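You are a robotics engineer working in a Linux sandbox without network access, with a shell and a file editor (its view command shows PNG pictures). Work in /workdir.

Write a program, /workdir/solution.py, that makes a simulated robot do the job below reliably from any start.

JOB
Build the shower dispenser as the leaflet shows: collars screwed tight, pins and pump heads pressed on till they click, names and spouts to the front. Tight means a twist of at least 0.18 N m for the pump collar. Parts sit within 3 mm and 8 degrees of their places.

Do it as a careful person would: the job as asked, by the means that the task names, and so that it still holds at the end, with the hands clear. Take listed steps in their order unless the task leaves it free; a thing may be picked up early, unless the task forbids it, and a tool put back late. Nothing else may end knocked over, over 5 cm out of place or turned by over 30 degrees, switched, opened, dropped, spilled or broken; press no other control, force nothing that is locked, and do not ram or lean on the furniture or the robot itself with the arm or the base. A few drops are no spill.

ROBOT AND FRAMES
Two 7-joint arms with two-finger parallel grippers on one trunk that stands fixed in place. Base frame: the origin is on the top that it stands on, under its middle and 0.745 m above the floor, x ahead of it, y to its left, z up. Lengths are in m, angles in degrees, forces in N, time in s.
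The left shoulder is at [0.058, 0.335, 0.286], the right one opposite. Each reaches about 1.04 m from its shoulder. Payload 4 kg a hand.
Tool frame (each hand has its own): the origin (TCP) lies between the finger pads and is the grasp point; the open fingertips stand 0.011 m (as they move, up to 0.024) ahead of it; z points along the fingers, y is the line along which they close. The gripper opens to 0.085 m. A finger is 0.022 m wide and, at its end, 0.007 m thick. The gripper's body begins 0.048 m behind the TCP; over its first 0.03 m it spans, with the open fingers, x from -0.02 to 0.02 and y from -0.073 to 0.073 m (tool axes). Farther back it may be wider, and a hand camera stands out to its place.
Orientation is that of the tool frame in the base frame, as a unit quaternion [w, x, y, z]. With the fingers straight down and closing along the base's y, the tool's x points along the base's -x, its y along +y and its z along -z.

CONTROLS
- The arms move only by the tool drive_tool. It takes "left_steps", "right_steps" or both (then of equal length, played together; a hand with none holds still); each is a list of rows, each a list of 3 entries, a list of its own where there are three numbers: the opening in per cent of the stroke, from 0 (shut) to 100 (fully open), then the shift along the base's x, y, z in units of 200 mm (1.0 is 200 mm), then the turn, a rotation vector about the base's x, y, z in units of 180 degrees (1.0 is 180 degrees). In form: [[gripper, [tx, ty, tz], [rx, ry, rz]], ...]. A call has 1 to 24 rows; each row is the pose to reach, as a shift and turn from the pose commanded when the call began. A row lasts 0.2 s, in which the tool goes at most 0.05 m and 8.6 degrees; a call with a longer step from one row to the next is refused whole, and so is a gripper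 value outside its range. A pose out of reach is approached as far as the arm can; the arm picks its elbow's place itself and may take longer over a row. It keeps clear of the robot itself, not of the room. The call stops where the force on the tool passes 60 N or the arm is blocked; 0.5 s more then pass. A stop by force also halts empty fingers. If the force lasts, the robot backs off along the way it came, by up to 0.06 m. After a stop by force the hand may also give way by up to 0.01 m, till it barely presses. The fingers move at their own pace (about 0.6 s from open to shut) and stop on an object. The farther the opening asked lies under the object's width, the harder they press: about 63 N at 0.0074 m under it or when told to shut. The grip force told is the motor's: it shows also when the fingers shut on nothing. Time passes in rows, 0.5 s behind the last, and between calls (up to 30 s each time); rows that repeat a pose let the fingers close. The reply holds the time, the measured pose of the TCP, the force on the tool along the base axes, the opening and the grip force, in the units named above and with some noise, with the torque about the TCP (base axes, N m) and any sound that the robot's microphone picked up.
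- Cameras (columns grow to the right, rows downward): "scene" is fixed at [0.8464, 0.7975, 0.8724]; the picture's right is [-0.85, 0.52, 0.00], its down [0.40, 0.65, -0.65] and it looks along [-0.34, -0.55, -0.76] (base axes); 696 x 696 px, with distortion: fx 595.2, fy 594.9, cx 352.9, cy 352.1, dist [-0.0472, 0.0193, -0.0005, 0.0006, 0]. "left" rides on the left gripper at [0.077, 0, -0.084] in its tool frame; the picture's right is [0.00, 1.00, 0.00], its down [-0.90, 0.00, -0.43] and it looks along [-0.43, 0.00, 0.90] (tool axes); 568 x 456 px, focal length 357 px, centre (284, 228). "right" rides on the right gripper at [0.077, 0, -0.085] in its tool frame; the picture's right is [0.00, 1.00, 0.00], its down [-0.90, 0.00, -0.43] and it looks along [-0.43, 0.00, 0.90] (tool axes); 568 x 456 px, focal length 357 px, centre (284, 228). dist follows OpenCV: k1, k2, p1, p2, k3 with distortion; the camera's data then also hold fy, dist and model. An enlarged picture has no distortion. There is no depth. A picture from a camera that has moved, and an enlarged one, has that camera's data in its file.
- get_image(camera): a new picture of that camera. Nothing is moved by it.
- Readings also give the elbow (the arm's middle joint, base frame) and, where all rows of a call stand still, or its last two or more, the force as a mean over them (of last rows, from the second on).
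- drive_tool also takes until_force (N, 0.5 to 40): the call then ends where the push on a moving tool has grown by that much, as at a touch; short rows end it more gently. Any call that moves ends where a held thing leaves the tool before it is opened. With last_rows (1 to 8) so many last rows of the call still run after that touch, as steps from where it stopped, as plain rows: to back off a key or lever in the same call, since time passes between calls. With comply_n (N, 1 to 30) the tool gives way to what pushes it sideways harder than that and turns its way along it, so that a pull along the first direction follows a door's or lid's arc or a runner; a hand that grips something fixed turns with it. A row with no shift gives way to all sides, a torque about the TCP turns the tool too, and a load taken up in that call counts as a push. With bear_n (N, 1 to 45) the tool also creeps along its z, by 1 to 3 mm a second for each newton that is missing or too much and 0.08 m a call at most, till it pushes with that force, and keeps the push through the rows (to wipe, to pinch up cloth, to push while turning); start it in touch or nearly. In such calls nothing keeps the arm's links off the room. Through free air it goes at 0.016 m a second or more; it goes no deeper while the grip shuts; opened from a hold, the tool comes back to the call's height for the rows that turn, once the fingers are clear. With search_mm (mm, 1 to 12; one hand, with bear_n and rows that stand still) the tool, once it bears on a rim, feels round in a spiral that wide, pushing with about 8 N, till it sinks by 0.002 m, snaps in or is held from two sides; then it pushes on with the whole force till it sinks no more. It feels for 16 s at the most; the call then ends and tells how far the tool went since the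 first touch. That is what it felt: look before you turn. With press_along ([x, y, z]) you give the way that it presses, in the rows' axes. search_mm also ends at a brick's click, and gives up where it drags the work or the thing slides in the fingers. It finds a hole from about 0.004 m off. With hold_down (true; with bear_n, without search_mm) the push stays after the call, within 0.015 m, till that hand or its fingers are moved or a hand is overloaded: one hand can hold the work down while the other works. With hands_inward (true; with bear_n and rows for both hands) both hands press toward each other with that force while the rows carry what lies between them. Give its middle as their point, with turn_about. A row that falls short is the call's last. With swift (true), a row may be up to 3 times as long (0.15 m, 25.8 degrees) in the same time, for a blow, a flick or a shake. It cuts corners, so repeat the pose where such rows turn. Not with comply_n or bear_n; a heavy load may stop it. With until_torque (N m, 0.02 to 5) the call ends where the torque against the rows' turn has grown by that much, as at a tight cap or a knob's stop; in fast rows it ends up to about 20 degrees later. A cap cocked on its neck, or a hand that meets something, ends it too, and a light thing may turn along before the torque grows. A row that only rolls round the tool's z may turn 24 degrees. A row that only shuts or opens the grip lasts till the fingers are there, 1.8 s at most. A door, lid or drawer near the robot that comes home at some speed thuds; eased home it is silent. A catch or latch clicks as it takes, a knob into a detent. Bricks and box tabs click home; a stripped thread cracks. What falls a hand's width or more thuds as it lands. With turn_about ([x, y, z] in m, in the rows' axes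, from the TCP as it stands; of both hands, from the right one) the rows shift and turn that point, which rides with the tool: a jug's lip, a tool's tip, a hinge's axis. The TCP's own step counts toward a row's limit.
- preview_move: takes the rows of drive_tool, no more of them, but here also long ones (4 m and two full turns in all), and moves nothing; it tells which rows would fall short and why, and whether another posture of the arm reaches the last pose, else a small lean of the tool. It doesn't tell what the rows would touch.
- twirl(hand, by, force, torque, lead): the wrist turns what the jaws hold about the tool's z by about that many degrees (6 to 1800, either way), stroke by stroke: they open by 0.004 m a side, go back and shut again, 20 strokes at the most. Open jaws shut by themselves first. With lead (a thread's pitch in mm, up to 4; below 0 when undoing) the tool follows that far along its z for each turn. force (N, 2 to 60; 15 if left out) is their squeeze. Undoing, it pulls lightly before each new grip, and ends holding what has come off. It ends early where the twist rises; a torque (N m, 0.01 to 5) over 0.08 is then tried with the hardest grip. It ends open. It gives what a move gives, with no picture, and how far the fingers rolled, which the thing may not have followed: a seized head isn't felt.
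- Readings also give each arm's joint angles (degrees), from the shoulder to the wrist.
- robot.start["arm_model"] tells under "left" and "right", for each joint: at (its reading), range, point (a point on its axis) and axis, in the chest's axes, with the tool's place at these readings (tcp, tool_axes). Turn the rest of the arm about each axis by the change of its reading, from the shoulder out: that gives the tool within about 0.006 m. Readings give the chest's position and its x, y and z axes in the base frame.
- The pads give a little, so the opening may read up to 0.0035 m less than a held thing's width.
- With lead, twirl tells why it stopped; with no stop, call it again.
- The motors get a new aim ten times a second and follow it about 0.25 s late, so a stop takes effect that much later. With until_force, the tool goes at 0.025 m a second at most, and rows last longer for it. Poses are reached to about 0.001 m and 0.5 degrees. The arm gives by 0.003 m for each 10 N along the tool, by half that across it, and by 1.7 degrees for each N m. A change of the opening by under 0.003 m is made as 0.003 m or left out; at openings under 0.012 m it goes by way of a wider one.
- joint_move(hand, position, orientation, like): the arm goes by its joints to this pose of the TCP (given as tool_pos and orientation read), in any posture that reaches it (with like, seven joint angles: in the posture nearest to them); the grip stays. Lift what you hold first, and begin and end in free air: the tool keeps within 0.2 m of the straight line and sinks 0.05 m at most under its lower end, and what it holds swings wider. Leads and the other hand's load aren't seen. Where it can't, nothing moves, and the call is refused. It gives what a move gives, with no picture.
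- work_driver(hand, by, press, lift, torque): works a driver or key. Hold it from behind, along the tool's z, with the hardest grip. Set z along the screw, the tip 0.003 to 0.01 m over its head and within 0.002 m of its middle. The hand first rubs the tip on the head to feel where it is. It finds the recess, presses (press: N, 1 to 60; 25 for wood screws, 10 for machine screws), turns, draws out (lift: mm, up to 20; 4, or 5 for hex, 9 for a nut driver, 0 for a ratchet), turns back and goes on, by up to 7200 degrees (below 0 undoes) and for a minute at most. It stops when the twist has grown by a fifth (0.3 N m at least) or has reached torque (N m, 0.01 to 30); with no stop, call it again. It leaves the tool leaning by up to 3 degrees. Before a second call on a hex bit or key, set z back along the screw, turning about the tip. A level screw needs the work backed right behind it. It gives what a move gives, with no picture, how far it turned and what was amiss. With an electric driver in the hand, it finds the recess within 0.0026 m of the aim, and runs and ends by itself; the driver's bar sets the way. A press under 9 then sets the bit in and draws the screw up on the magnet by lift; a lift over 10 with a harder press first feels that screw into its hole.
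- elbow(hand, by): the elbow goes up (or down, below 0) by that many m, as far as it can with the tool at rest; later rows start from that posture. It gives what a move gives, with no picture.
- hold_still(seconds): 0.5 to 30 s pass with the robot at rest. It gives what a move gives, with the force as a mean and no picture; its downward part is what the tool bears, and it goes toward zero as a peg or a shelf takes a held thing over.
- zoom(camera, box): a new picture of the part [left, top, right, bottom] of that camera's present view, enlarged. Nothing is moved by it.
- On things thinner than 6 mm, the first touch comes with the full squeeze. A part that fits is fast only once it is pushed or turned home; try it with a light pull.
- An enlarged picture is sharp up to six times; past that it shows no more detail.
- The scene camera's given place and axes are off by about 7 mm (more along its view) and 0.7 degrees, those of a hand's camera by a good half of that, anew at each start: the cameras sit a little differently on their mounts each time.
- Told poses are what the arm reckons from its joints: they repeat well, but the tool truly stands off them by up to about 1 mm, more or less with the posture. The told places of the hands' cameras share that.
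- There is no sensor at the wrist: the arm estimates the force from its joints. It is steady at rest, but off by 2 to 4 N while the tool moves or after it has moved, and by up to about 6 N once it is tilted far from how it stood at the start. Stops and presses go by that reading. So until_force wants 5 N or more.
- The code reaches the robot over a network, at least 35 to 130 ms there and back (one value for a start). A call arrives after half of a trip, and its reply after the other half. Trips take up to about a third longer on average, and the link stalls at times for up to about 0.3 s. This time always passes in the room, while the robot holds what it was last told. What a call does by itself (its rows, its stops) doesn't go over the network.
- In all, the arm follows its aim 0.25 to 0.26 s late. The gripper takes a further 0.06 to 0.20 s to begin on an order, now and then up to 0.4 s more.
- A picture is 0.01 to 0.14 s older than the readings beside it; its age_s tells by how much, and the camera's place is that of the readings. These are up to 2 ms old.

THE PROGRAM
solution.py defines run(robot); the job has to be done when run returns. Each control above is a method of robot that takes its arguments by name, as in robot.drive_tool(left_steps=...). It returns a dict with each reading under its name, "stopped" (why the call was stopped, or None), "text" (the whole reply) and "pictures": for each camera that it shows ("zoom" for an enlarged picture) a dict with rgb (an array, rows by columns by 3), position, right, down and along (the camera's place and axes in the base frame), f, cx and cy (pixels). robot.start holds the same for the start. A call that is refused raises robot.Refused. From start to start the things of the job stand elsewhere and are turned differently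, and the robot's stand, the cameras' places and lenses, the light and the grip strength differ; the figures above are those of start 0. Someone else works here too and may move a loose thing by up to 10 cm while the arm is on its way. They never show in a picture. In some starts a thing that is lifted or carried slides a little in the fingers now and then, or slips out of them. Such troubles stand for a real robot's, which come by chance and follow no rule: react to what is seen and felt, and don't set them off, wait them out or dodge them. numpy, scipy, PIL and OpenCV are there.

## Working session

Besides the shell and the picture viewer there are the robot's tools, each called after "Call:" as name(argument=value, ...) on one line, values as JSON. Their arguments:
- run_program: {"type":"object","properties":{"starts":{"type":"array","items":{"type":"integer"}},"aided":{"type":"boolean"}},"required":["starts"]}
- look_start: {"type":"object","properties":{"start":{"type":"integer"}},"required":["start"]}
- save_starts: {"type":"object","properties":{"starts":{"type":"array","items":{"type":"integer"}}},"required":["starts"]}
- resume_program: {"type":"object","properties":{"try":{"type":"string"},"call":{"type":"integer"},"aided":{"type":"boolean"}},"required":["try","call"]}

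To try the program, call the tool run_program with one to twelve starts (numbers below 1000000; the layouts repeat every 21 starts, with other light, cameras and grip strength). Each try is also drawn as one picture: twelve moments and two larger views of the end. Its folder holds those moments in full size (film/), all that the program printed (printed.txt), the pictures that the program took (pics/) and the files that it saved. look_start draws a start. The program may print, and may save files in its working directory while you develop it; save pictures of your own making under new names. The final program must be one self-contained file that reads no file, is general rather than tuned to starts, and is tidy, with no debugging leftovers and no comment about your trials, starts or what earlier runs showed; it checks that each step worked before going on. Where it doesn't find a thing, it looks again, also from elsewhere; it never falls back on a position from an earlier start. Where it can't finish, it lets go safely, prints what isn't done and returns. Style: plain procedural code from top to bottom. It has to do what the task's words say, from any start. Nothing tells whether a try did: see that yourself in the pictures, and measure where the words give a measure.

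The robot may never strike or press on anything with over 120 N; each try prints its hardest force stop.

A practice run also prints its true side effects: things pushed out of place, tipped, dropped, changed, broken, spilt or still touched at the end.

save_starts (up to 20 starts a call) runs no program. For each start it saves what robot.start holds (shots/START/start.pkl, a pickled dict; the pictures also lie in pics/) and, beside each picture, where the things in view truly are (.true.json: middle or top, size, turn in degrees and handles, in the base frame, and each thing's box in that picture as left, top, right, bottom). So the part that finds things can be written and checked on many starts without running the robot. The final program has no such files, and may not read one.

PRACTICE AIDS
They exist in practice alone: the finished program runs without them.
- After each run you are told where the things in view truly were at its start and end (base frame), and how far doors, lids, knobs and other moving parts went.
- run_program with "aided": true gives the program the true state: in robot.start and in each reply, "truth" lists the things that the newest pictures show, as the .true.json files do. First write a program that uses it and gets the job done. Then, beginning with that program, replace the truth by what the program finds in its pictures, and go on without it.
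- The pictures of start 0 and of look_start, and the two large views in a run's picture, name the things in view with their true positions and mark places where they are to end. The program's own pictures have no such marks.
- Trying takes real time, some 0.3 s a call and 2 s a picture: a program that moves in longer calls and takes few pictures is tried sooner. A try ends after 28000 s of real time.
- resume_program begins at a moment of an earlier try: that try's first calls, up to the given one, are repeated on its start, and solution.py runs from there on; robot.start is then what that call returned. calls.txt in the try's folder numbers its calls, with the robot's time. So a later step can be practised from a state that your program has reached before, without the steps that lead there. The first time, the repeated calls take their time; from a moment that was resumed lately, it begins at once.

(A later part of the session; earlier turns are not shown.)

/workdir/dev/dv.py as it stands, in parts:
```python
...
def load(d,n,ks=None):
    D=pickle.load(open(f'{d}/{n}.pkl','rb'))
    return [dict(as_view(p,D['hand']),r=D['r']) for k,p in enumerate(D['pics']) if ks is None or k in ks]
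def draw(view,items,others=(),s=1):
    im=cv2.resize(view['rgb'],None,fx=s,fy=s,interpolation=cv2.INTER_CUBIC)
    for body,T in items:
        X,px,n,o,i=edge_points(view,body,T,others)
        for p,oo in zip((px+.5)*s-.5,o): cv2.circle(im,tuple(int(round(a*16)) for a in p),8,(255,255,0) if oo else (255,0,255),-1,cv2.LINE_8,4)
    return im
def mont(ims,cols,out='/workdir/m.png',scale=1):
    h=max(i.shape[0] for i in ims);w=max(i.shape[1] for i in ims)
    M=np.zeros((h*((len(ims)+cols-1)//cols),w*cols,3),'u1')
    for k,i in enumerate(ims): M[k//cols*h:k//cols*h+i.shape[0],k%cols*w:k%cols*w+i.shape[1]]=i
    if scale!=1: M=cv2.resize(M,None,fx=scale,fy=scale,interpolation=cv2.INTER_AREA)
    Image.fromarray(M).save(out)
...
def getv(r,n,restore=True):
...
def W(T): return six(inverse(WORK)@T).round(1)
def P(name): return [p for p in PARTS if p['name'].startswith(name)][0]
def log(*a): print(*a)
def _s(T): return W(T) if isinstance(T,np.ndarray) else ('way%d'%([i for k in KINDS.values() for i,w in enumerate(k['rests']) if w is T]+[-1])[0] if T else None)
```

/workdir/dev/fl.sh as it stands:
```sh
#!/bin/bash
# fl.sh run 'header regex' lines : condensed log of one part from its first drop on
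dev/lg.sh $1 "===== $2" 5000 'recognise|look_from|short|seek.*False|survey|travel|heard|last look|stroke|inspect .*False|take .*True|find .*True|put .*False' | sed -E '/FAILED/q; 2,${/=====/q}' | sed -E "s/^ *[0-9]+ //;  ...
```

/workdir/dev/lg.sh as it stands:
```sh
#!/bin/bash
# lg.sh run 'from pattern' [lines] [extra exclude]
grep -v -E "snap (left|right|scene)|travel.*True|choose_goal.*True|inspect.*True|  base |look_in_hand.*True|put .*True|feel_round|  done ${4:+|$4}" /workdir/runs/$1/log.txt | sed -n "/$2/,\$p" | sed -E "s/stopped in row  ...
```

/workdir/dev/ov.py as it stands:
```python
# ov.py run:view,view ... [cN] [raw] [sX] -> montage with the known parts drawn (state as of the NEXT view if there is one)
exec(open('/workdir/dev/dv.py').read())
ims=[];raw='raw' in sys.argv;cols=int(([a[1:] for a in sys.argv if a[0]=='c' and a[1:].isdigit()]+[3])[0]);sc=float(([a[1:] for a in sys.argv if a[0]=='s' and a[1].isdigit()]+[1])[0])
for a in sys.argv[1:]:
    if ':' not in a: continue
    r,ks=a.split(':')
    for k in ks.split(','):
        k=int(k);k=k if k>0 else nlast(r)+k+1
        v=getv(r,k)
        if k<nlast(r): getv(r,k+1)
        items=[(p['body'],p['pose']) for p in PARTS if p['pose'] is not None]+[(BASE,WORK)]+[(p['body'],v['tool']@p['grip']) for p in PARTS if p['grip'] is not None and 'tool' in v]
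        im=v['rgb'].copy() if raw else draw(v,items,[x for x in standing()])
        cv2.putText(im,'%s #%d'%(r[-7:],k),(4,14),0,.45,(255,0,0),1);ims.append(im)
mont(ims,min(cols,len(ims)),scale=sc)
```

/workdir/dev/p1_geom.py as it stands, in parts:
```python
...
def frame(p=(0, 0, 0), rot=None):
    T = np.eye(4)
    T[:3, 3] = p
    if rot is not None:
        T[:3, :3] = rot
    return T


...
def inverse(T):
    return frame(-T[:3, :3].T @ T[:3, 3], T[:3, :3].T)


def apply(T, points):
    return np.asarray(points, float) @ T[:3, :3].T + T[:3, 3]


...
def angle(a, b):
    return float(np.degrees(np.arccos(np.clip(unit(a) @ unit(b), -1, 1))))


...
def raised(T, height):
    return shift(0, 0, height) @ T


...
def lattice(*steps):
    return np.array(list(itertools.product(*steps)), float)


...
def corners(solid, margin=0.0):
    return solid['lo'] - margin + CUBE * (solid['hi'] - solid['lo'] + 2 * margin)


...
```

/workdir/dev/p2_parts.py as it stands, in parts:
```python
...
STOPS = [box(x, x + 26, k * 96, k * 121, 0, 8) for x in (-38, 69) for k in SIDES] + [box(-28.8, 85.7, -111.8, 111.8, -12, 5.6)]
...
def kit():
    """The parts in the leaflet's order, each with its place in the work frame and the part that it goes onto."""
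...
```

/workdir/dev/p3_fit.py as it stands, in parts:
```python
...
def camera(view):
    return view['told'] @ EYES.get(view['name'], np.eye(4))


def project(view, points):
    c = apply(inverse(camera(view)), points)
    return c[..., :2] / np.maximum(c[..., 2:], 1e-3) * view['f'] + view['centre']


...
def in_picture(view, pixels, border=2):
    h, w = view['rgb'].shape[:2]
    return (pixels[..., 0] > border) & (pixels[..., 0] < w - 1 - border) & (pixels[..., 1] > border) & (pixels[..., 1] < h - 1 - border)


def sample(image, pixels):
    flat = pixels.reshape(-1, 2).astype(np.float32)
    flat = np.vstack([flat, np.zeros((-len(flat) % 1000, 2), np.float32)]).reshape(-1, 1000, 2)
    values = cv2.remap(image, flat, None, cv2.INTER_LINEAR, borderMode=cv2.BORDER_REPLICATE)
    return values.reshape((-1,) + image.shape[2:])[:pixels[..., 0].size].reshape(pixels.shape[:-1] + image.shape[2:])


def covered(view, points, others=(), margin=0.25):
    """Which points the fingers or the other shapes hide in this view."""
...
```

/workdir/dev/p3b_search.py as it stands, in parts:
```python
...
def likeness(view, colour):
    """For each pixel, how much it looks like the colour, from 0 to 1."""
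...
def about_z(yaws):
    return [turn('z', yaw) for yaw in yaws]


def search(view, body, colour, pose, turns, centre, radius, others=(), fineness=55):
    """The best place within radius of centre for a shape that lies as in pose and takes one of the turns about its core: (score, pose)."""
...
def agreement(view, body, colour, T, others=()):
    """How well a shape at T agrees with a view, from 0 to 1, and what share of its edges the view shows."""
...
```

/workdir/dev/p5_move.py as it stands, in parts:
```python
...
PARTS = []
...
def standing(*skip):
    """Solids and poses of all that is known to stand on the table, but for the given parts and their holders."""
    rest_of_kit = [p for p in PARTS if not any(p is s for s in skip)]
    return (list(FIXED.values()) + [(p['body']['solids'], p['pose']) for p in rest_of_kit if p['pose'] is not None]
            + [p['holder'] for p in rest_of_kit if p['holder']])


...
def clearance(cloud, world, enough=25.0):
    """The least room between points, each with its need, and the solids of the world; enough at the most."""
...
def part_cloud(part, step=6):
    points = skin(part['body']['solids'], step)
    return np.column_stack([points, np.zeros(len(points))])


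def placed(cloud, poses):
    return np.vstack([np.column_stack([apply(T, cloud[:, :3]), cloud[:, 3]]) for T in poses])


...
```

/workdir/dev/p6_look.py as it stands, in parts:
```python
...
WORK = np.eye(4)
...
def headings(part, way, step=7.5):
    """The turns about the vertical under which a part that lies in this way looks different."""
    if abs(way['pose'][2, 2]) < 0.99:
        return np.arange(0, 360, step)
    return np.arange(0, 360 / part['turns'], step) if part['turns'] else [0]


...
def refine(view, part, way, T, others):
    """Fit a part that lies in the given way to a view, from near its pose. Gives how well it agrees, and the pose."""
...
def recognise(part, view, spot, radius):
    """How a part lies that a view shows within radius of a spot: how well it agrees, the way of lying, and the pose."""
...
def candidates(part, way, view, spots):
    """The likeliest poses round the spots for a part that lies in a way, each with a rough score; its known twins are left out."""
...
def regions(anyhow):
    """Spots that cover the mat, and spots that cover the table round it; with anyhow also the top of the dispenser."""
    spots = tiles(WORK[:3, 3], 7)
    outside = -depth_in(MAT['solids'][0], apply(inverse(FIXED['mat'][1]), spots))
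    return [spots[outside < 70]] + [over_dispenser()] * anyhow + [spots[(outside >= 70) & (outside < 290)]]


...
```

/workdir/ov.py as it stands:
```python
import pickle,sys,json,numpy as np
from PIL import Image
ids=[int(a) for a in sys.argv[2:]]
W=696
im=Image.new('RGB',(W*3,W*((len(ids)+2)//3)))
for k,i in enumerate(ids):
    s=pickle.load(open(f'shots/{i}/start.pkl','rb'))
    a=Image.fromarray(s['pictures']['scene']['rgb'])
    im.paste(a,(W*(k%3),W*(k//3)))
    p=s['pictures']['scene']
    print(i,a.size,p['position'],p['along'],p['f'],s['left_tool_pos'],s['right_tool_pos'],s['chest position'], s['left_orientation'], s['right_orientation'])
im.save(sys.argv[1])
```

```bash
cd /workdir; sed -i 's/s\/ yaw\.\*\/\/;/s\/ yaw.*\/\/; s\/(-?[0-9][0-9]+)\\.[0-9]?([] ,])\/\\1\\2\/g; s\/, W\\[[^]]*\\], ([0-9.]+, )\/ \\1\/;/' dev/fl.sh; for s in "2:head.*orange" "10:head.*green" "10:head.*orange" "5:locking" "14:locking" "14:drip grid" "18:drip grid" "2:blue bottle"; do echo "--- $s"; dev/fl.sh 020_start${s%:*} "${s#*:}" 400 | awk '/INJECT|MOVED/{f=1} f' | head -11; done
```

```text
--- 2:head.*orange
1281 INJECT head orange u0.41 W[ 78 144 99 -0. 0.3 0.3]
1282 MOVED pump head [ 98 144 108] -> [ 43 111 22] tilt 0 153
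1289 TRUTH unknown pump head [ 43 111 22] 117 153 off 92
1289 seek head orange scene arr(28, 3) 0.72 True -> True
1289 plan head orange (left, 4.5, 42, W[ 48 128 32 179 -0.1 -110], W[ -0. 0. 164 180 0. -0. ], 0.0, False)
1307 inspected 0.70 way0 W[ 47 127 0. -0.1 -0.1 -105]
1307 seek head orange left arr(15, 3) 0.76 True -> True
1307 plan head orange (left, 4.7, 42, W[ 83 162 34 -176 -19 53], W[ 1.2 -234 24 180 -0.1 -150 ], 0.0, True)
1358 inspected 0.0 None None
1358 seek head orange left arr(15, 3) 0.72 True -> True
1358 plan head orange (left, 4.1, 42, W[ 48 127 32 180 0.1 14 ], W[ -0. 0. 164 180 0. 30 ], 0.0, False)
--- 10:head.*green
3002 INJECT head green u0.43 W[ 86 105 102 -0.2 -0. 0.1]
3003 MOVED pump head [106 105 113] -> [121 134 10] tilt 0 180
3009 TRUTH unknown pump head [121 134 10] -169 180 off 42
3009 seek head green scene arr(28, 3) 0.72 True -> True
3009 plan head green (left, 4.5, 42, W[104 144 29 179 0. 115], W[ -22 -305 28 -179 -0.1 -30 ], 0.0, True) c
3023 inspected 0.96 way1 W[ 105 143 18 -179 -0.1 -34]
3023 plan head green (left, 4.3, 42, W[105 143 29 179 0. 115], W[ -22 -305 28 -179 -0.1 -30 ], 0.0, True)
3048 plan head green (left, 2.4, 42, W[ -22 -305 23 -179 -0.1 -30 ], W[ -22 -305 23 -179 -0.1 -30 ], 0.0, 
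3052 inspected 0.95 way1 W[ -22 -305 18 180 0.2 -179]
3052 plan head green (left, 3.6, 42, W[ -16 -308 26 -179 -0.1 -29], W[ -16 -309 26 -179 -0.1 -30 ], 0.0, 
3069 plan head green (left, 2.4, 42, W[ -22 -305 23 -179 -0.1 -30 ], W[ -22 -305 23 -179 -0.1 -30 ], 0.0, 
--- 10:head.*orange
3358 INJECT head orange u0.41 W[67 98 95 -0. -0.1 -0.3]
3359 MOVED pump head [ 87 98 104] -> [118 166 10] tilt 0 80
3360 MOVED pump head [118 166 10] -> [119 167 10] tilt 80 85
3366 TRUTH unknown pump head [119 167 10] 69 85 off 172
3366 seek head orange scene arr(28, 3) 0.72 True -> True
3366 plan head orange (left, 2.6, 34, W[ 104 178 30 -179 -0.1 -39], W[ 54 202 30 -180 -0.2 -0. ], 0.0, True)
3377 inspected 0.99 way3 W[ 98 171 13 -89 -0.1 -39 ]
3377 plan head orange (left, 2.3, 34, W[ 104 178 30 -179 -0.1 -39 ], W[ 54 202 30 -180 -0.2 -0. ], 0.0, True)
3396 plan head orange (left, 2.2, 34, W[ 54 202 30 -180 -0.2 -0. ], W[ 54 202 30 -180 -0.2 -0. ], 0.0, True)
3400 inspected 0.94 way3 W[ 54 191 13 -90 -0.2 2.1]
3400 plan head orange (left, 2.2, 34, W[ 53 200 30 -180 -0.2 2.1], W[ 54 202 30 -180 -0.2 -0. ], 0.0, True)
--- 5:locking
800 INJECT locking bar u0.23 W[123 1.9 95 -0.1 0.2 179]
802 MOVED locking bar [122 1. 98] -> [121 1. 8.] tilt 0 19
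811 TRUTH unknown locking bar [121 1. 8.] 45 19 off 99
811 seek locking bar scene arr(28, 3) 0.72 True -> True
811 plan locking bar (left, 4.6, 52, W[ 121 0.9 31 -180 0.1 90 ], W[ 0. -0. 111 180 0. 90 ], 0.0, False)
841 inspected 0.68 way0 W[122 0.2 9.3 0.1 -0. 179]
841 seek locking bar left arr(15, 3) 0.73 True -> True
841 plan locking bar None
862 inspected 0.77 way0 W[121 -1.3 9.1 0.1 -0. 179]
862 plan locking bar (left, 4.2, 52, W[ 121 -1.2 31 -180 0.1 89], W[ 0. -0. 111 180 0. 90 ], 0.0, False)
867 inspected 0.67 way1 W[ 122 -5.4 -0.7 0.1 -0. -179]
--- 14:locking
3391 MOVED locking bar [157 -1. 13] -> [164 -2. 13] tilt 0 0
3391 MOVED drip grid [125 -41 19] -> [120 -41 10] tilt 147 180
3392 take locking bar leg -> False
3392 plan locking bar (left, 8.3, 52, W[ 157 34 30 -179 15 91], W[ 0. 36 110 -180 15 90 ], 0.7, False)
3395 TRUTH unknown drip grid [120 -41 11] 84 180 off 91
3395 inspected 0.97 way0 W[164 -2.4 9.2 -0.2 0.1 -2.7]
3395 plan locking bar (left, 8.2, 52, W[ 166 33 30 -179 15 87], W[ 0. 36 110 -180 15 90 ], 0.7, False)
3401 ## {stopped: the force on the tool changed by as much as was asked; the commanded pose now li} [0.7, -0.1, 1.0] 0.0
3403 take locking bar leg -> False
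3403 plan locking bar (left, 8.4, 52, W[162 -38 31 179 14 -92], W[ 0. 36 110 -180 15 90 ], 0.7, False)
3415 inspected 0.92 way0 W[164 -0.8 9.2 -0.1 0.1 -2. ]
--- 14:drip grid
158 INJECT drip grid u0.84 W[ 81 -39 49 -0.2 -0. 0.1]
159 MOVED locking bar [154 -1. 14] -> [156 -1. 14] tilt 0 0
159 MOVED drip grid [ 81 -41 59] -> [125 -41 20] tilt 0 144
166 TRUTH unknown drip grid [125 -41 20] 92 144 off 99
256 seek drip grid left arr(36, 3) 0.72 True -> True
256 plan drip grid None
280 inspected 0.60 way-1 W[156 25 38 141 80 142]
305 seek drip grid scene arr(6, 3) 0.72 True -> True
305 plan drip grid None
379 inspected 0.49 way-1 W[ 27 -4.8 38 137 83 137]
408 seek drip grid scene arr(6, 3) 0.72 True -> True
--- 18:drip grid
197 INJECT drip grid u0.88 W[ 76 -28 65 0. -0.2 -0.1]
198 MOVED drip grid [ 77 -28 76] -> [111 -28 19] tilt 0 90
206 TRUTH unknown drip grid [111 -28 19] 92 90 off 99
206 seek drip grid scene arr(36, 3) 0.72 True -> True
206 plan drip grid None
242 inspected 0.92 way2 W[ 120 -26 18 -113 89 69]
242 plan drip grid None
247 inspected 0.72 way2 W[ 120 -27 18 -113 89 68]
247 plan drip grid None
247 make_room drip grid -> False
247 FAILED drip grid W[ 120 -27 18 -113 89 68]
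--- 2:blue bottle
464 INJECT blue bottle u0.44 W[-36 10 131 -0. -0.1 133]
466 MOVED refill bottle [-37 10 184] -> [-126 31 36] tilt 0 50
471 TRUTH unknown refill bottle [-126 31 36] 142 50 off 131
471 seek blue bottle scene arr(28, 3) 0.72 True -> True
471 plan blue bottle None
494 inspected 0.39 way-1 W[-119 35 79 -175 19 -169]
509 seek blue bottle scene arr(28, 3) 0.72 True -> True
509 plan blue bottle None
530 inspected 0.10 way-1 W[-116 38 75 -170 14 -163]
543 seek blue bottle scene arr(28, 3) 0.72 True -> True
543 plan blue bottle None
```

```bash
cd /workdir; for r in 11 14; do grep -n -B3 -A1 "passed its limit" runs/020_start$r/log.txt | grep -v snap | sed -E 's/  +/ /g; s/ of the / /; s/cpu.*//; s/\(the readings.*\}//; s/stopped.: .stopped//' | cut -c1-135 | head -14; echo; done; dev/lg.sh 020_start7 "===== orange name" 3000 'recognise|look_from|short|survey' | grep -E "name plate|measured|=====" | grep -v -E "plan|seek|find|take|put " | sed -n '1,/===== locking/p' | cut -c1-120 | head -24
```

```text
300- 256 327.5 survey (green bottle) True -> None 
301- 256 327.5 find green bottle -> True 
302- 256 327.5 plan green bottle ('left', '4.5', 60.0, 'W[ -35.4 -246.8 78.9 179.8 0. 28.1]', 'W[ 0. -62. 83.8 -180. 0. -90. ]', '0.0',
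303: 258 333.1 ## joint_move {' (left hand): the force on the tool passed its limit at 65 N  [-3.6, 2.5, 13.4] 0.0644 9.0
304- 258 333.1 travel left W[ -35.5 -246.5 148.9 179.8 0. 28.1] -> False 
--
306- 259 334.4 ## drive_tool {' in row 2 (left hand): the held thing left the tool; the commanded pose is now the measured one'} [-0.4,
307- 259 334.4 travel left W[ -35.5 -246.5 148.9 180. -0.2 -61.9] -> False 
308- 259 334.4 plan green bottle ('left', '4.4', 60.0, 'W[ -35.4 -246.8 78.9 -180. 0.2 118.1]', 'W[ 0. -62. 83.8 180. 0. 90. ]', '0.0',
309: 260 337.6 ## joint_move {' (left hand): the force on the tool passed its limit at 60 N  [-3.0, 0.1, 3.6] 0.0621 1.2
310- 260 337.6 travel left W[ -35.5 -246.5 148.9 -180. 0.2 118.1] -> False 
--
339- 292 387.6 ===== orange bottle
340- 292 387.6 plan orange bottle ('left', '5.5', 60.0, 'W[ -55.6 -364.3 79. 179.6 -0.2 20.3]', 'W[ 0. 0. 83.8 -180. 0. 90. ]', '0.0', 

3408-2310 3978.9 inspect pump green bottle left -> True 
3410-2311 3978.9 plan pump green bottle None 
3411:2314 3988.0 ## drive_tool {' in row 3 (left hand): the force on the tool passed its limit at 69 N  [0.5, -0.8, 3.4] 0.0032 0.0
3412-2314 3988.0 travel left W[ -34.7 184.6 122.3 -180. -25.4 -59.9] -> False 

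 259 386.5 ===== orange name plate
 275 412.3 INJECT orange name plate u-0.08 W[ 168.6 -175.6 52.4 -0. -0.3 -0.2]
 276 413.6 MOVED drive_tool name plate [ 168. -176. 68.] -> [ 169. -176. 15.] tilt 1 0 yaw 90.0 90.0 in tool [ 0. -0. 54
 277 414.5 travel left W[ 30. 0.5 108.7 -180. 0. -90. ] orange name plate -> False
 281 420.5 TRUTH unknown name plate [ 169. -176. 15.] 90.0 0 off 81
 304 458.4 MOVED drive_tool name plate [29. 0. 29.] -> [30. 0. 27.] tilt 2 1 yaw 90.0 90.0 in tool [-0. -1. 2.] dist 32
 312 464.0 measured W[30.2 0.3 12.8 -0.1 0.1 0.1] 0.92
 312 464.0 ===== blue name plate
 328 485.2 INJECT blue name plate u0.30 W[ 174.5 -159.8 96.4 0. -0.4 -0.3]
 329 486.5 MOVED drive_tool name plate [ 174. -161. 111.] -> [ 174. -149. 23.] tilt 1 26 yaw 90.0 90.0 in tool [-12. 0. 
 330 487.5 travel left W[ 29.9 62.1 109. 180. 0. -90. ] blue name plate -> False
 334 493.6 TRUTH unknown name plate [ 174. -149. 23.] 90.0 26 off 104
 362 525.8 TRUTH unknown name plate [29. 59. 87.] 90.0 26 off 8
 366 531.3 MOVED drive_tool name plate [29. 60. 37.] -> [29. 58. 34.] tilt 26 22 yaw 90.0 90.0 in tool [2. 0. 3.] dist 2
 370 534.5 TRUTH unknown name plate [29. 58. 34.] 90.0 22 off 8
 374 536.8 measured W[29.2 62.1 12.9 2.1 1. 0. ] 0.79
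 374 536.8 ===== green bottle
 405 575.3 measured W[ -0.4 -62.4 6.3 0.3 -0.2 90. ] 0.91
 405 575.3 ===== orange bottle
 436 610.6 measured W[ 0.1 -0.3 6.2 -0. -0. 0.3] 0.93
 436 610.6 ===== blue bottle
 471 658.1 measured W[ 0.1 61.2 6. 0.1 -0.1 180. ] 0.96
 471 658.1 ===== locking bar
```

```bash
cd /workdir; awk '$2>3975 && $2<3996' runs/020_start14/log.txt | grep snap | awk '{printf "%s %s|",$5,$6}'; echo;  awk '$2>493 && $2<537' runs/020_start7/log.txt | grep -E "snap|inspected|last look" | awk '{printf "%s %s %s|",$4,$5,$6}'; cat > dev/t1.py <<'E'
exec(open('/workdir/dev/dv.py').read())
ims=[]
v=getv('020_start14',1020);p=P('pump of the green');getv('020_start14',1021)
ims.append(draw(v,[(p['body'],p['pose'])],s=1.5))
v=getv('020_start13',177)
# rectified top view of the bar holder
g=lattice(np.arange(100,215,.4),np.arange(-150,150,.4),[10]).reshape(288,750,3)
im=sample(v['rgb'],project(v,apply(WORK,g)));im=np.ascontiguousarray(im)
h=P('locking')['holder'];print(W(h[1]))
for s in h[0]:
    c=apply(inverse(WORK)@h[1],corners(s));lo,hi=c.min(0),c.max(0)
    cv2.rectangle(im,(int((lo[1]+150)/.4),int((lo[0]-100)/.4)),(int((hi[1]+150)/.4),int((hi[0]-100)/.4)),(255,0,0),1)
v=getv('020_start1',217)
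im2=np.ascontiguousarray(sample(v['rgb'],project(v,apply(WORK,g))))
h=P('locking')['holder'];print(W(h[1]))
for s in h[0]:
    c=apply(inverse(WORK)@h[1],corners(s));lo,hi=c.min(0),c.max(0)
    cv2.rectangle(im2,(int((lo[1]+150)/.4),int((lo[0]-100)/.4)),(int((hi[1]+150)/.4),int((hi[0]-100)/.4)),(255,0,0),1)
ims.append(np.vstack([im,im2]))
mont(ims,2)
E
python dev/t1.py; grep -h " locking bar W" runs/02*/log.txt runs/019*/log.txt | grep False | awk '$2<150' | sed -E 's/.*W\[/[/; s/  +/ /g' | head -18
```

```text
#1020 f461|#1021 f357|#1022 f484|#1023 f357|
scene #149 f706|scene #150 f3346|scene #151 f3346|scene #152 f3353|scene #153 f3356|scene #154 f3346|left #155 f757|0.7867575072233973 way0 W[|left #156 f357|left #157 f357|left #158 f757|0.9477474292956513 way0 W[|left #159 f357|left #160 f732|look 0.9271794494679936 1.0|left #161 f357|left #162 f722|left #163 f357|left #164 f901|left #165 f946|[ 155.5    0.3    9.6   -0.1    0.  -179.8]
[155.   -0.    9.6  -0.1   0.   -0.1]
[155.1 -0.3 10. -0. -0. -0.1] [0] False
[ 155.2 -0.4 10. 0. 0.1 -180. ] [0] False
[156.1 0.3 10.1 0. -0. 179.8] [0] False
[ 155.3 0.1 10.1 0. 0.1 -180. ] [0] False
[155. -0.6 10.1 -0. -0. 0. ] [0] False
[155.2 -0.2 10.1 -0. 0. 0. ] [0] False
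[155.2 -0.3 10.1 0. 0. 180. ] [0] False
[155.3 -0.5 10. 0. 0. 179.9] [0] False
[155.2 0.2 10.1 -0. 0. 179.9] [0] False
[ 155. -0.2 10. -0. 0.1 -180. ] [0] False
[155.5 -0.3 10. -0. -0.1 -0. ] [0] False
[155.1 -0.5 10. -0. -0.1 -0.1] [0] False
[ 155.2 -0. 10. 0. 0.1 -180. ] [0] False
[ 155.3 0.1 10.1 0. 0. -180. ] [0] False
[155.1 0.2 10. -0. 0.1 180. ] [0] False
[ 155.2 -0. 10. 0. 0.1 -179.9] [0] False
```

View /workdir/m.png

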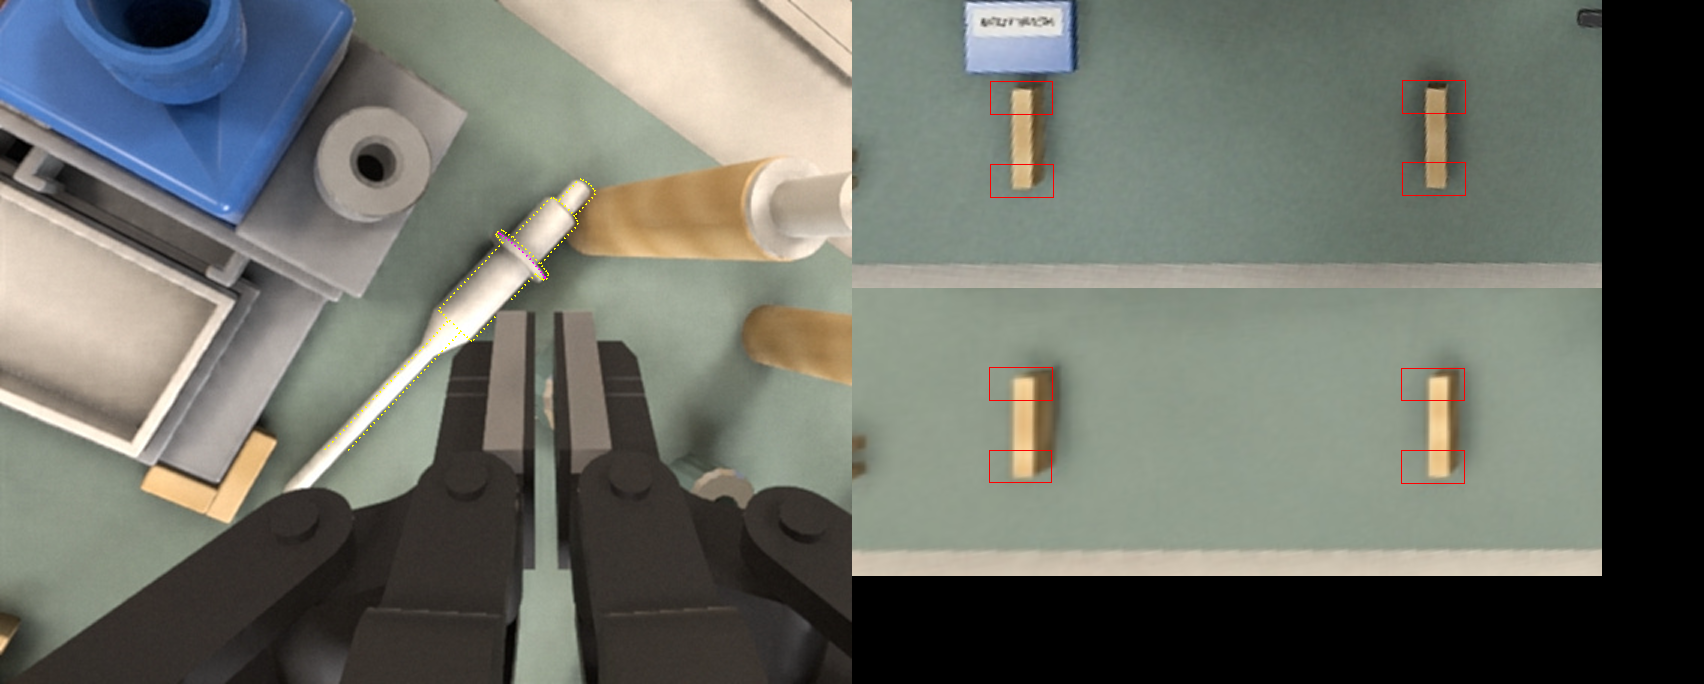

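```bash
cd /workdir; cat > dev/t1.py <<'E'
exec(open('/workdir/dev/dv.py').read())
ims=[]
r='020_start8'
# views that show the lying pump at (15,232,7) best
best=[]
for k in range(150,400):
    v=getv(r,k);c=apply(WORK,[15,232,7]);px=project(v,c);sc=v['f']/np.linalg.norm(camera(v)[:3,3]-c)
    pts=c+lattice((-45,45),(-45,45),[0])
    if in_picture(v,project(v,pts)).all() and not covered(v,np.array([c])).any(): best.append((sc,k,v['name']))
best.sort(reverse=True);print([(round(a,1),b,c) for a,b,c in best[:8]])
for sc,k,n in [b for b in best if b[2]!='scene'][:1]+[b for b in best if b[2]=='scene'][:1]:
    v=getv(r,k);p=P('pump of the green');s,way,T=recognise(p,v,apply(WORK,[15,232,7]),40);print(k,s,way and _s(way),T is not None and W(T))
    ims.append(draw(v,[(p['body'],T)] if T is not None else [])[:520,:620])
v=getv('020_start13',177)
g=lattice(np.arange(-50,215,.5),np.arange(-380,150,.5),[6]).reshape(530,1060,3)
im=np.ascontiguousarray(sample(v['rgb'],project(v,apply(WORK,g))))
def rect(s,T):
    c=apply(inverse(WORK)@T,corners(s));lo,hi=c.min(0),c.max(0)
    cv2.rectangle(im,(int((lo[1]+380)/.5),int((lo[0]+50)/.5)),(int((hi[1]+380)/.5),int((hi[0]+50)/.5)),(255,0,0),1)
for s in STOPS: rect(s,WORK)
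for p in PARTS:
    if p['kind']=='plate' and p['holder']:
        print(W(p['holder'][1]))
        for s in p['holder'][0]: rect(s,p['holder'][1])
mont(ims,2,'/workdir/m1.png');a=np.array(Image.open('/workdir/m1.png'));mont([a,im],1)
E
python dev/t1.py
```

```text
[(np.float64(2.9), 297, 'scene'), (np.float64(2.9), 154, 'scene'), (np.float64(2.8), 298, 'scene'), (np.float64(2.8), 155, 'scene'), (np.float64(2.7), 325, 'left'), (np.float64(2.7), 198, 'left'), (np.float64(2.7), 343, 'left'), (np.float64(2.7), 199, 'left')]
325 0.44229790568351746 way0 [-34.  258.1  97.2  -0.    0.   44.8]
297 0.0 None False
[ 173.2 -339.    -0.4    0.     0.     0.4]
[ 172.1 -174.9   -0.4    0.    -0.1    0.3]
[ 172.9 -256.9   -0.6   -0.    -0.1    0.3]
```

View /workdir/m.png

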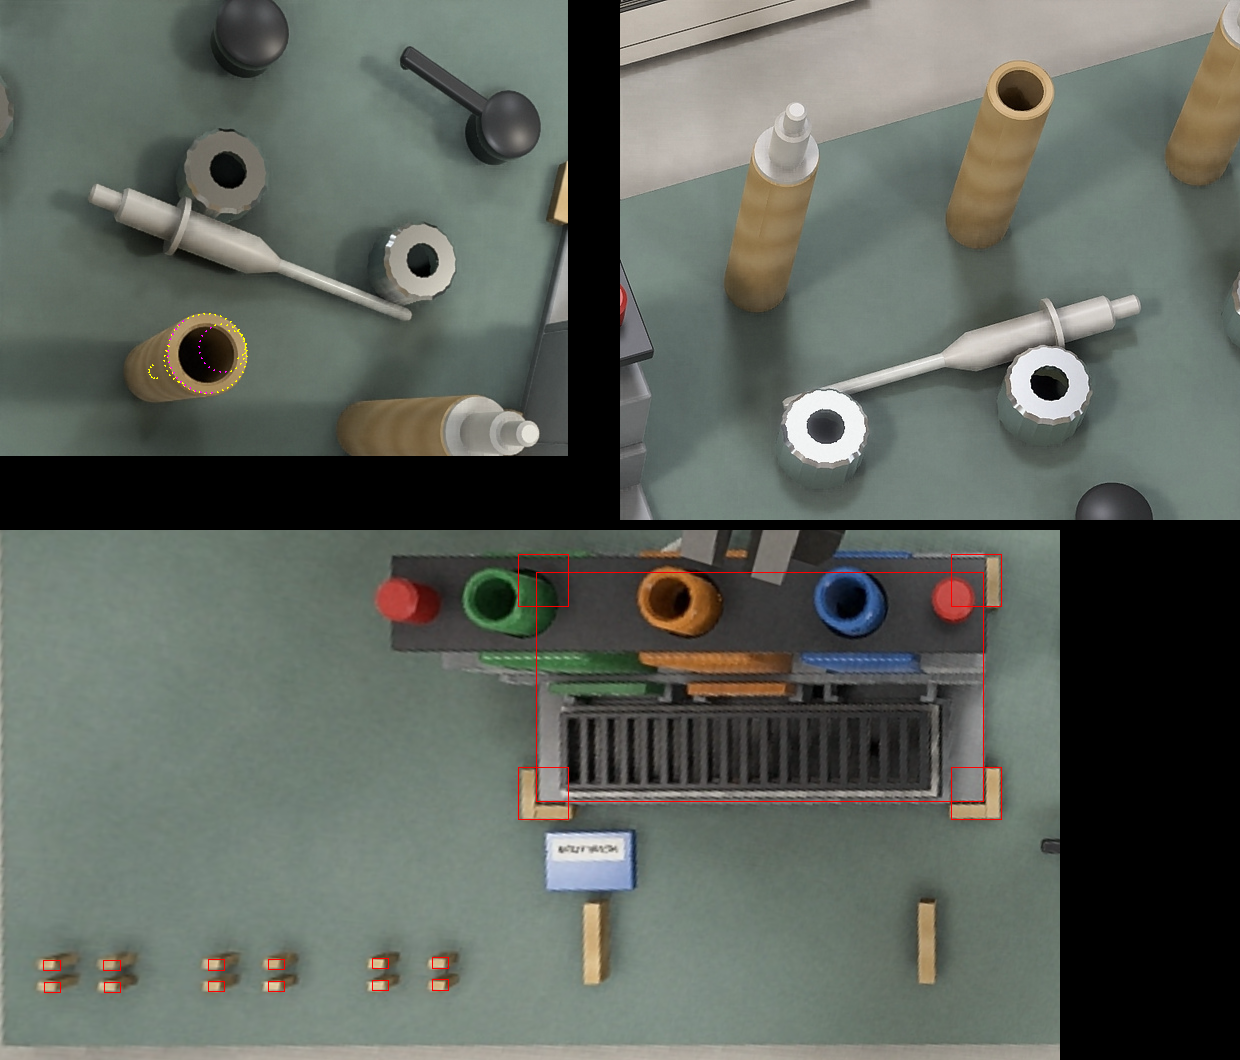

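```bash
cd /workdir; cat > dev/t1.py <<'E'
exec(open('/workdir/dev/dv.py').read())
ims=[]
r='020_start8'
for k in (325,154):
    v=getv(r,k);p=P('pump of the green');way=p['rests'][1];others=standing(p)
    s,T=search(v,way['body'],'white',raised(way['pose'],12),about_z(headings(p,way)),apply(WORK,[15,232,7]),60,others,120);print(k,s,W(T))
    s,T=refine(v,p,way,T,others);print(s,W(T),agreement(v,way['body'],'white',T,others),clearance(placed(part_cloud(p),[T]),others))
    ims.append(draw(v,[(p['body'],T)],s=1.5)[150:700,:1044])
v=getv(r,150);way=p['rests'][1]
for s,T in candidates(p,way,v,regions(True)[0]): print(s,W(T),refine(v,p,way,T,standing(p))[0])
ims.append(np.dstack([likeness(v,'white')*255]*3).astype('u1'));ims.append(v['rgb'])
mont(ims,2,scale=.8)
E
python dev/t1.py
```

```text
325 0.8066206574440002 [ 16.2 263.4   9.7   0.9  85.2  90.7]
0.857309910238025 [ 16.7 264.9   9.7   1.4  84.6  89.6] (0.857309910238025, 0.88671875) -6.86914678086034
154 0.7840386033058167 [ 16.2 265.5   9.7   0.9  85.2  90.7]
0.7096005103687318 [ 17.5 265.5   9.7   1.   85.2  88.9] (0.7096005103687318, 0.8252788104089219) -7.441338993350568
0.746105432510376 [ 15.9 265.9   9.7   0.9  85.2  90.7] 0.7117397937970767
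0.7430363297462463 [ 79.6 -95.    9.7  -0.9  85.2 -83.5] 0.34941823083421586
0.7066378593444824 [86.8 94.5  9.7  0.8 85.2 83.2] 0.3499561123482664
0.705363392829895 [ 26.1 192.2   9.7  -0.9  85.2 -83.5] 0.6769716400148941
0.6772534251213074 [219.8 178.3   9.5  -0.9  85.2 -91. ] 0.43972775347697013
```

View /workdir/m.png

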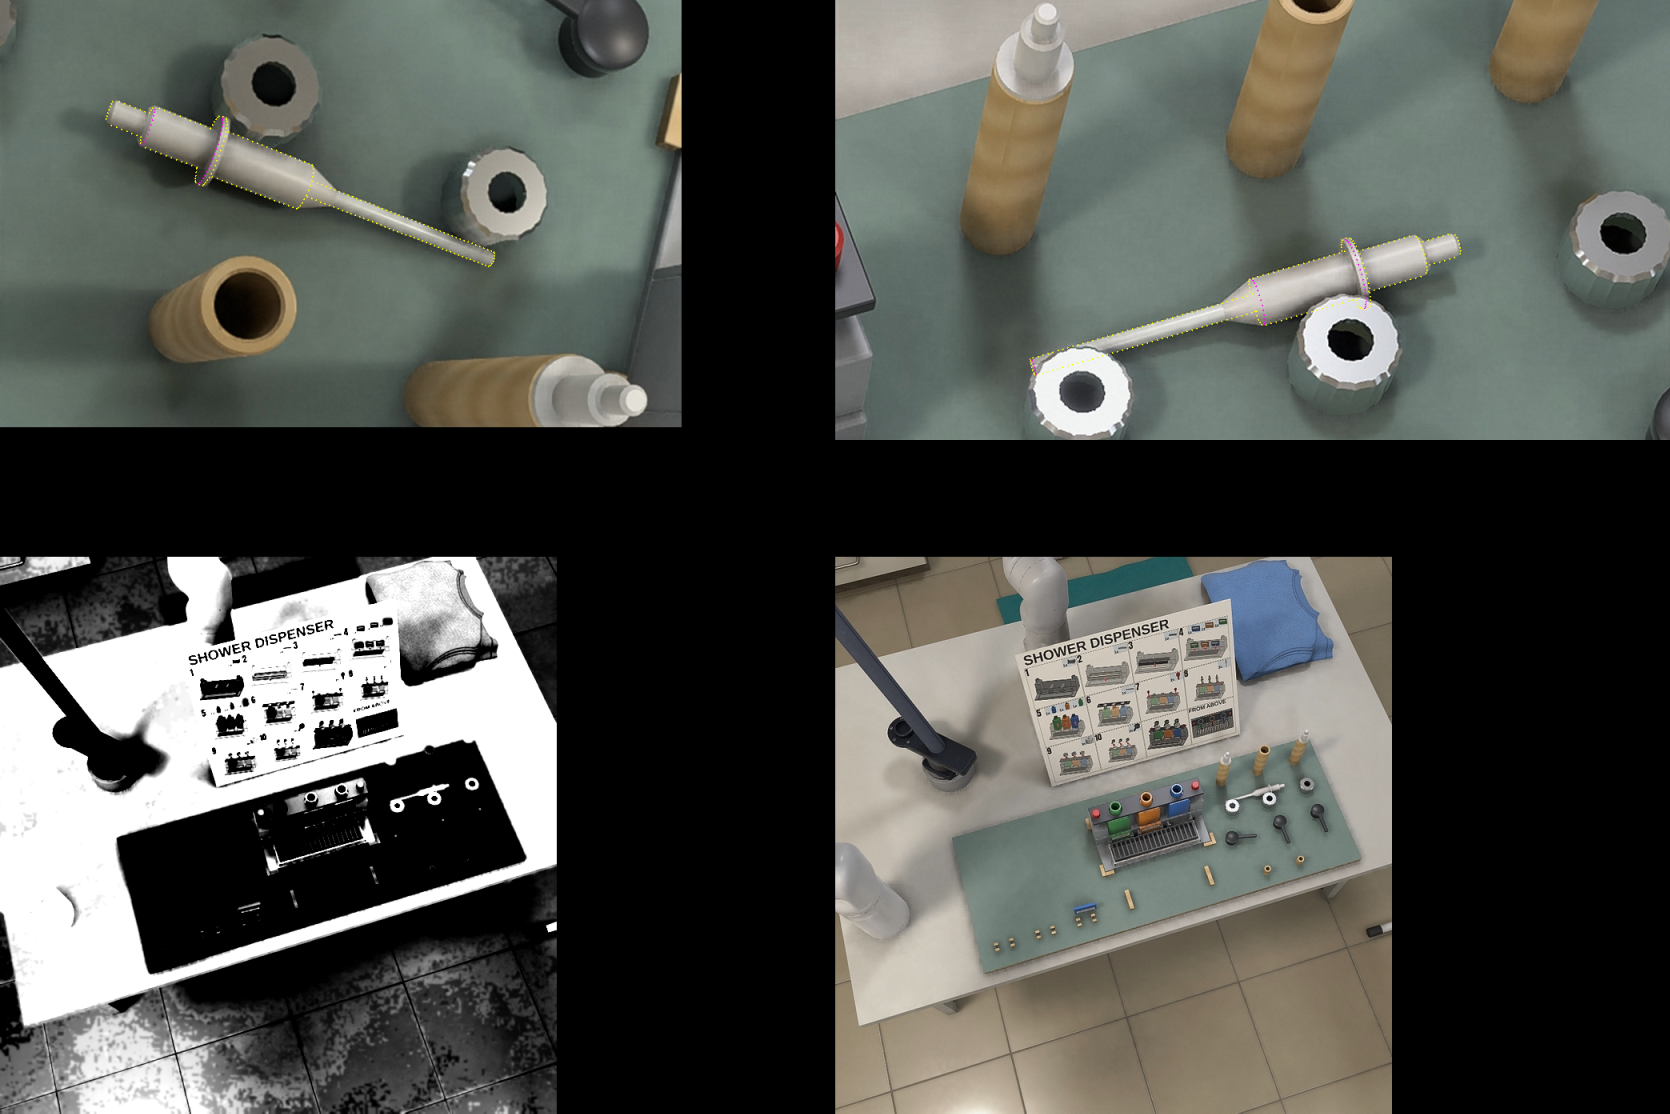

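```bash
cd /workdir; python dev/ov.py 020_start7:158,162,165 c3
```

```text
(no output)
```

View /workdir/m.png

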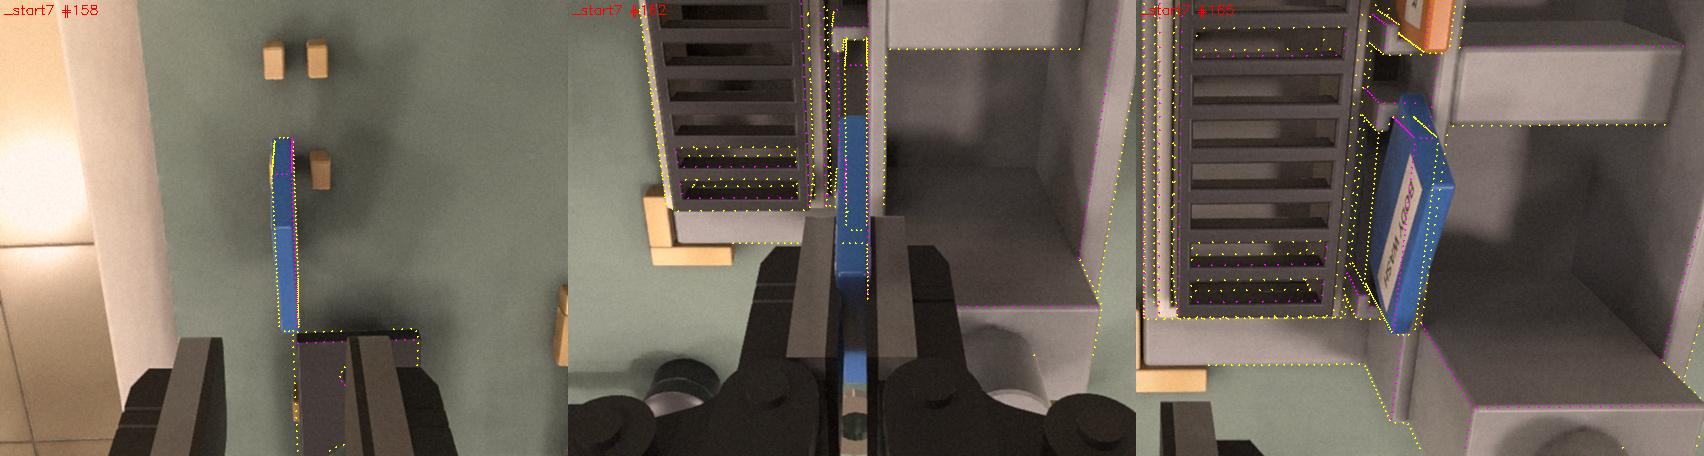

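```bash
cd /workdir
cat > dev/gd.py <<'E'
exec(open('/workdir/dev/dv.py').read())
import re,random
TR=dict(bottle='refill bottle',plate='name plate',pump='dosing pump',bar='locking bar',trough='drip trough',grid='drip grid',collar='pump collar',head='pump head')
out=[]
for f in sorted(glob.glob('/workdir/runs/020_*/log.txt')):
    r=f.split('/')[-2];k=0;ready=False
    for l in open(f):
        m=re.search(r'snap \w+ #(\d+)',l)
        if m: k=int(m[1])
        ready|='=====' in l
        m=re.search(r'recognise(_anyhow)? (.*?) (scene|left|right) .*-> \(([\d.]+),way(-?\d),W\[(.*?)\]\)',l)
        if m and float(m[4])>=.6: out.append(dict(r=r,k=k,name=m[2],cam=m[3],score=float(m[4]),way=int(m[5]),six=np.array(m[6].split(),float),ready=ready))
print(len(out))
keep=[]
for d in out:
    D=pickle.load(open('/workdir/runs/%s/v%03d.pkl'%(d['r'],d['k']),'rb'));Wk=D['state']['WORK']
    p=[p for p in kit() if p['name']==d['name']]
    if not p or p[0]['kind']=='pin': continue
    p=p[0];T=Wk@frame(d['six'][:3],Rotation.from_euler('xyz',d['six'][3:],degrees=True).as_matrix());c=apply(T,(p['body']['lo']+p['body']['hi'])/2)
    ts=[t for t in D['truth'] or [] if t['name']==TR[p['kind']]]
    t=min(ts,key=lambda t:np.linalg.norm(np.array(t['centre'])*1000-c),default=None)
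    off=np.linalg.norm(np.array(t['centre'])*1000-c) if t else 999
    twin=t and any(q['pose'] is not None and q['name']!=p['name'] and q['kind']==p['kind'] and np.linalg.norm(apply(q['pose'],(p['body']['lo']+p['body']['hi'])/2)-np.array(t['centre'])*1000)<6 for q in D['state']['parts'])
    tilt=abs(angle(T[:3,2],[0,0,1])-t['tilt']) if t else 0
    if p['kind'] in('plate','bar'): tilt=min(tilt,abs(180-angle(T[:3,2],[0,0,1])-t['tilt'])) if t else 0
    d.update(T=T,kind=p['kind'],off=off,label='twin' if twin and off<30 else 'true' if off<9 and tilt<15 else 'near' if off<30 else 'ghost');keep.append(d)
pickle.dump(keep,open('/workdir/dev/ghosts.pkl','wb'))
import collections
for kd in TR:
    print(kd,dict(collections.Counter((d['label'],'any' if d['way']<0 else 'rest') for d in keep if d['kind']==kd and d['ready'])))
E
python dev/gd.py
```

```text
1628
bottle {('true', 'rest'): 27, ('ghost', 'any'): 4, ('near', 'any'): 4, ('true', 'any'): 1}
plate {('true', 'rest'): 32, ('near', 'rest'): 11, ('true', 'any'): 12, ('ghost', 'any'): 88, ('near', 'any'): 30, ('ghost', 'rest'): 53}
pump {('ghost', 'any'): 14, ('true', 'rest'): 49, ('ghost', 'rest'): 4, ('near', 'rest'): 5, ('near', 'any'): 14, ('true', 'any'): 9}
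bar {('true', 'rest'): 4, ('ghost', 'any'): 11, ('near', 'any'): 4, ('near', 'rest'): 12, ('true', 'any'): 7, ('ghost', 'rest'): 1}
trough {('true', 'rest'): 3}
grid {('ghost', 'any'): 11, ('true', 'rest'): 8, ('ghost', 'rest'): 1}
collar {('ghost', 'rest'): 206, ('ghost', 'any'): 456, ('true', 'rest'): 69, ('true', 'any'): 6, ('twin', 'rest'): 2, ('twin', 'any'): 2}
head {('true', 'rest'): 5, ('twin', 'rest'): 1, ('ghost', 'rest'): 8, ('near', 'rest'): 19, ('ghost', 'any'): 7, ('twin', 'any'): 1, ('near', 'any'): 5, ('true', 'any'): 3}
```

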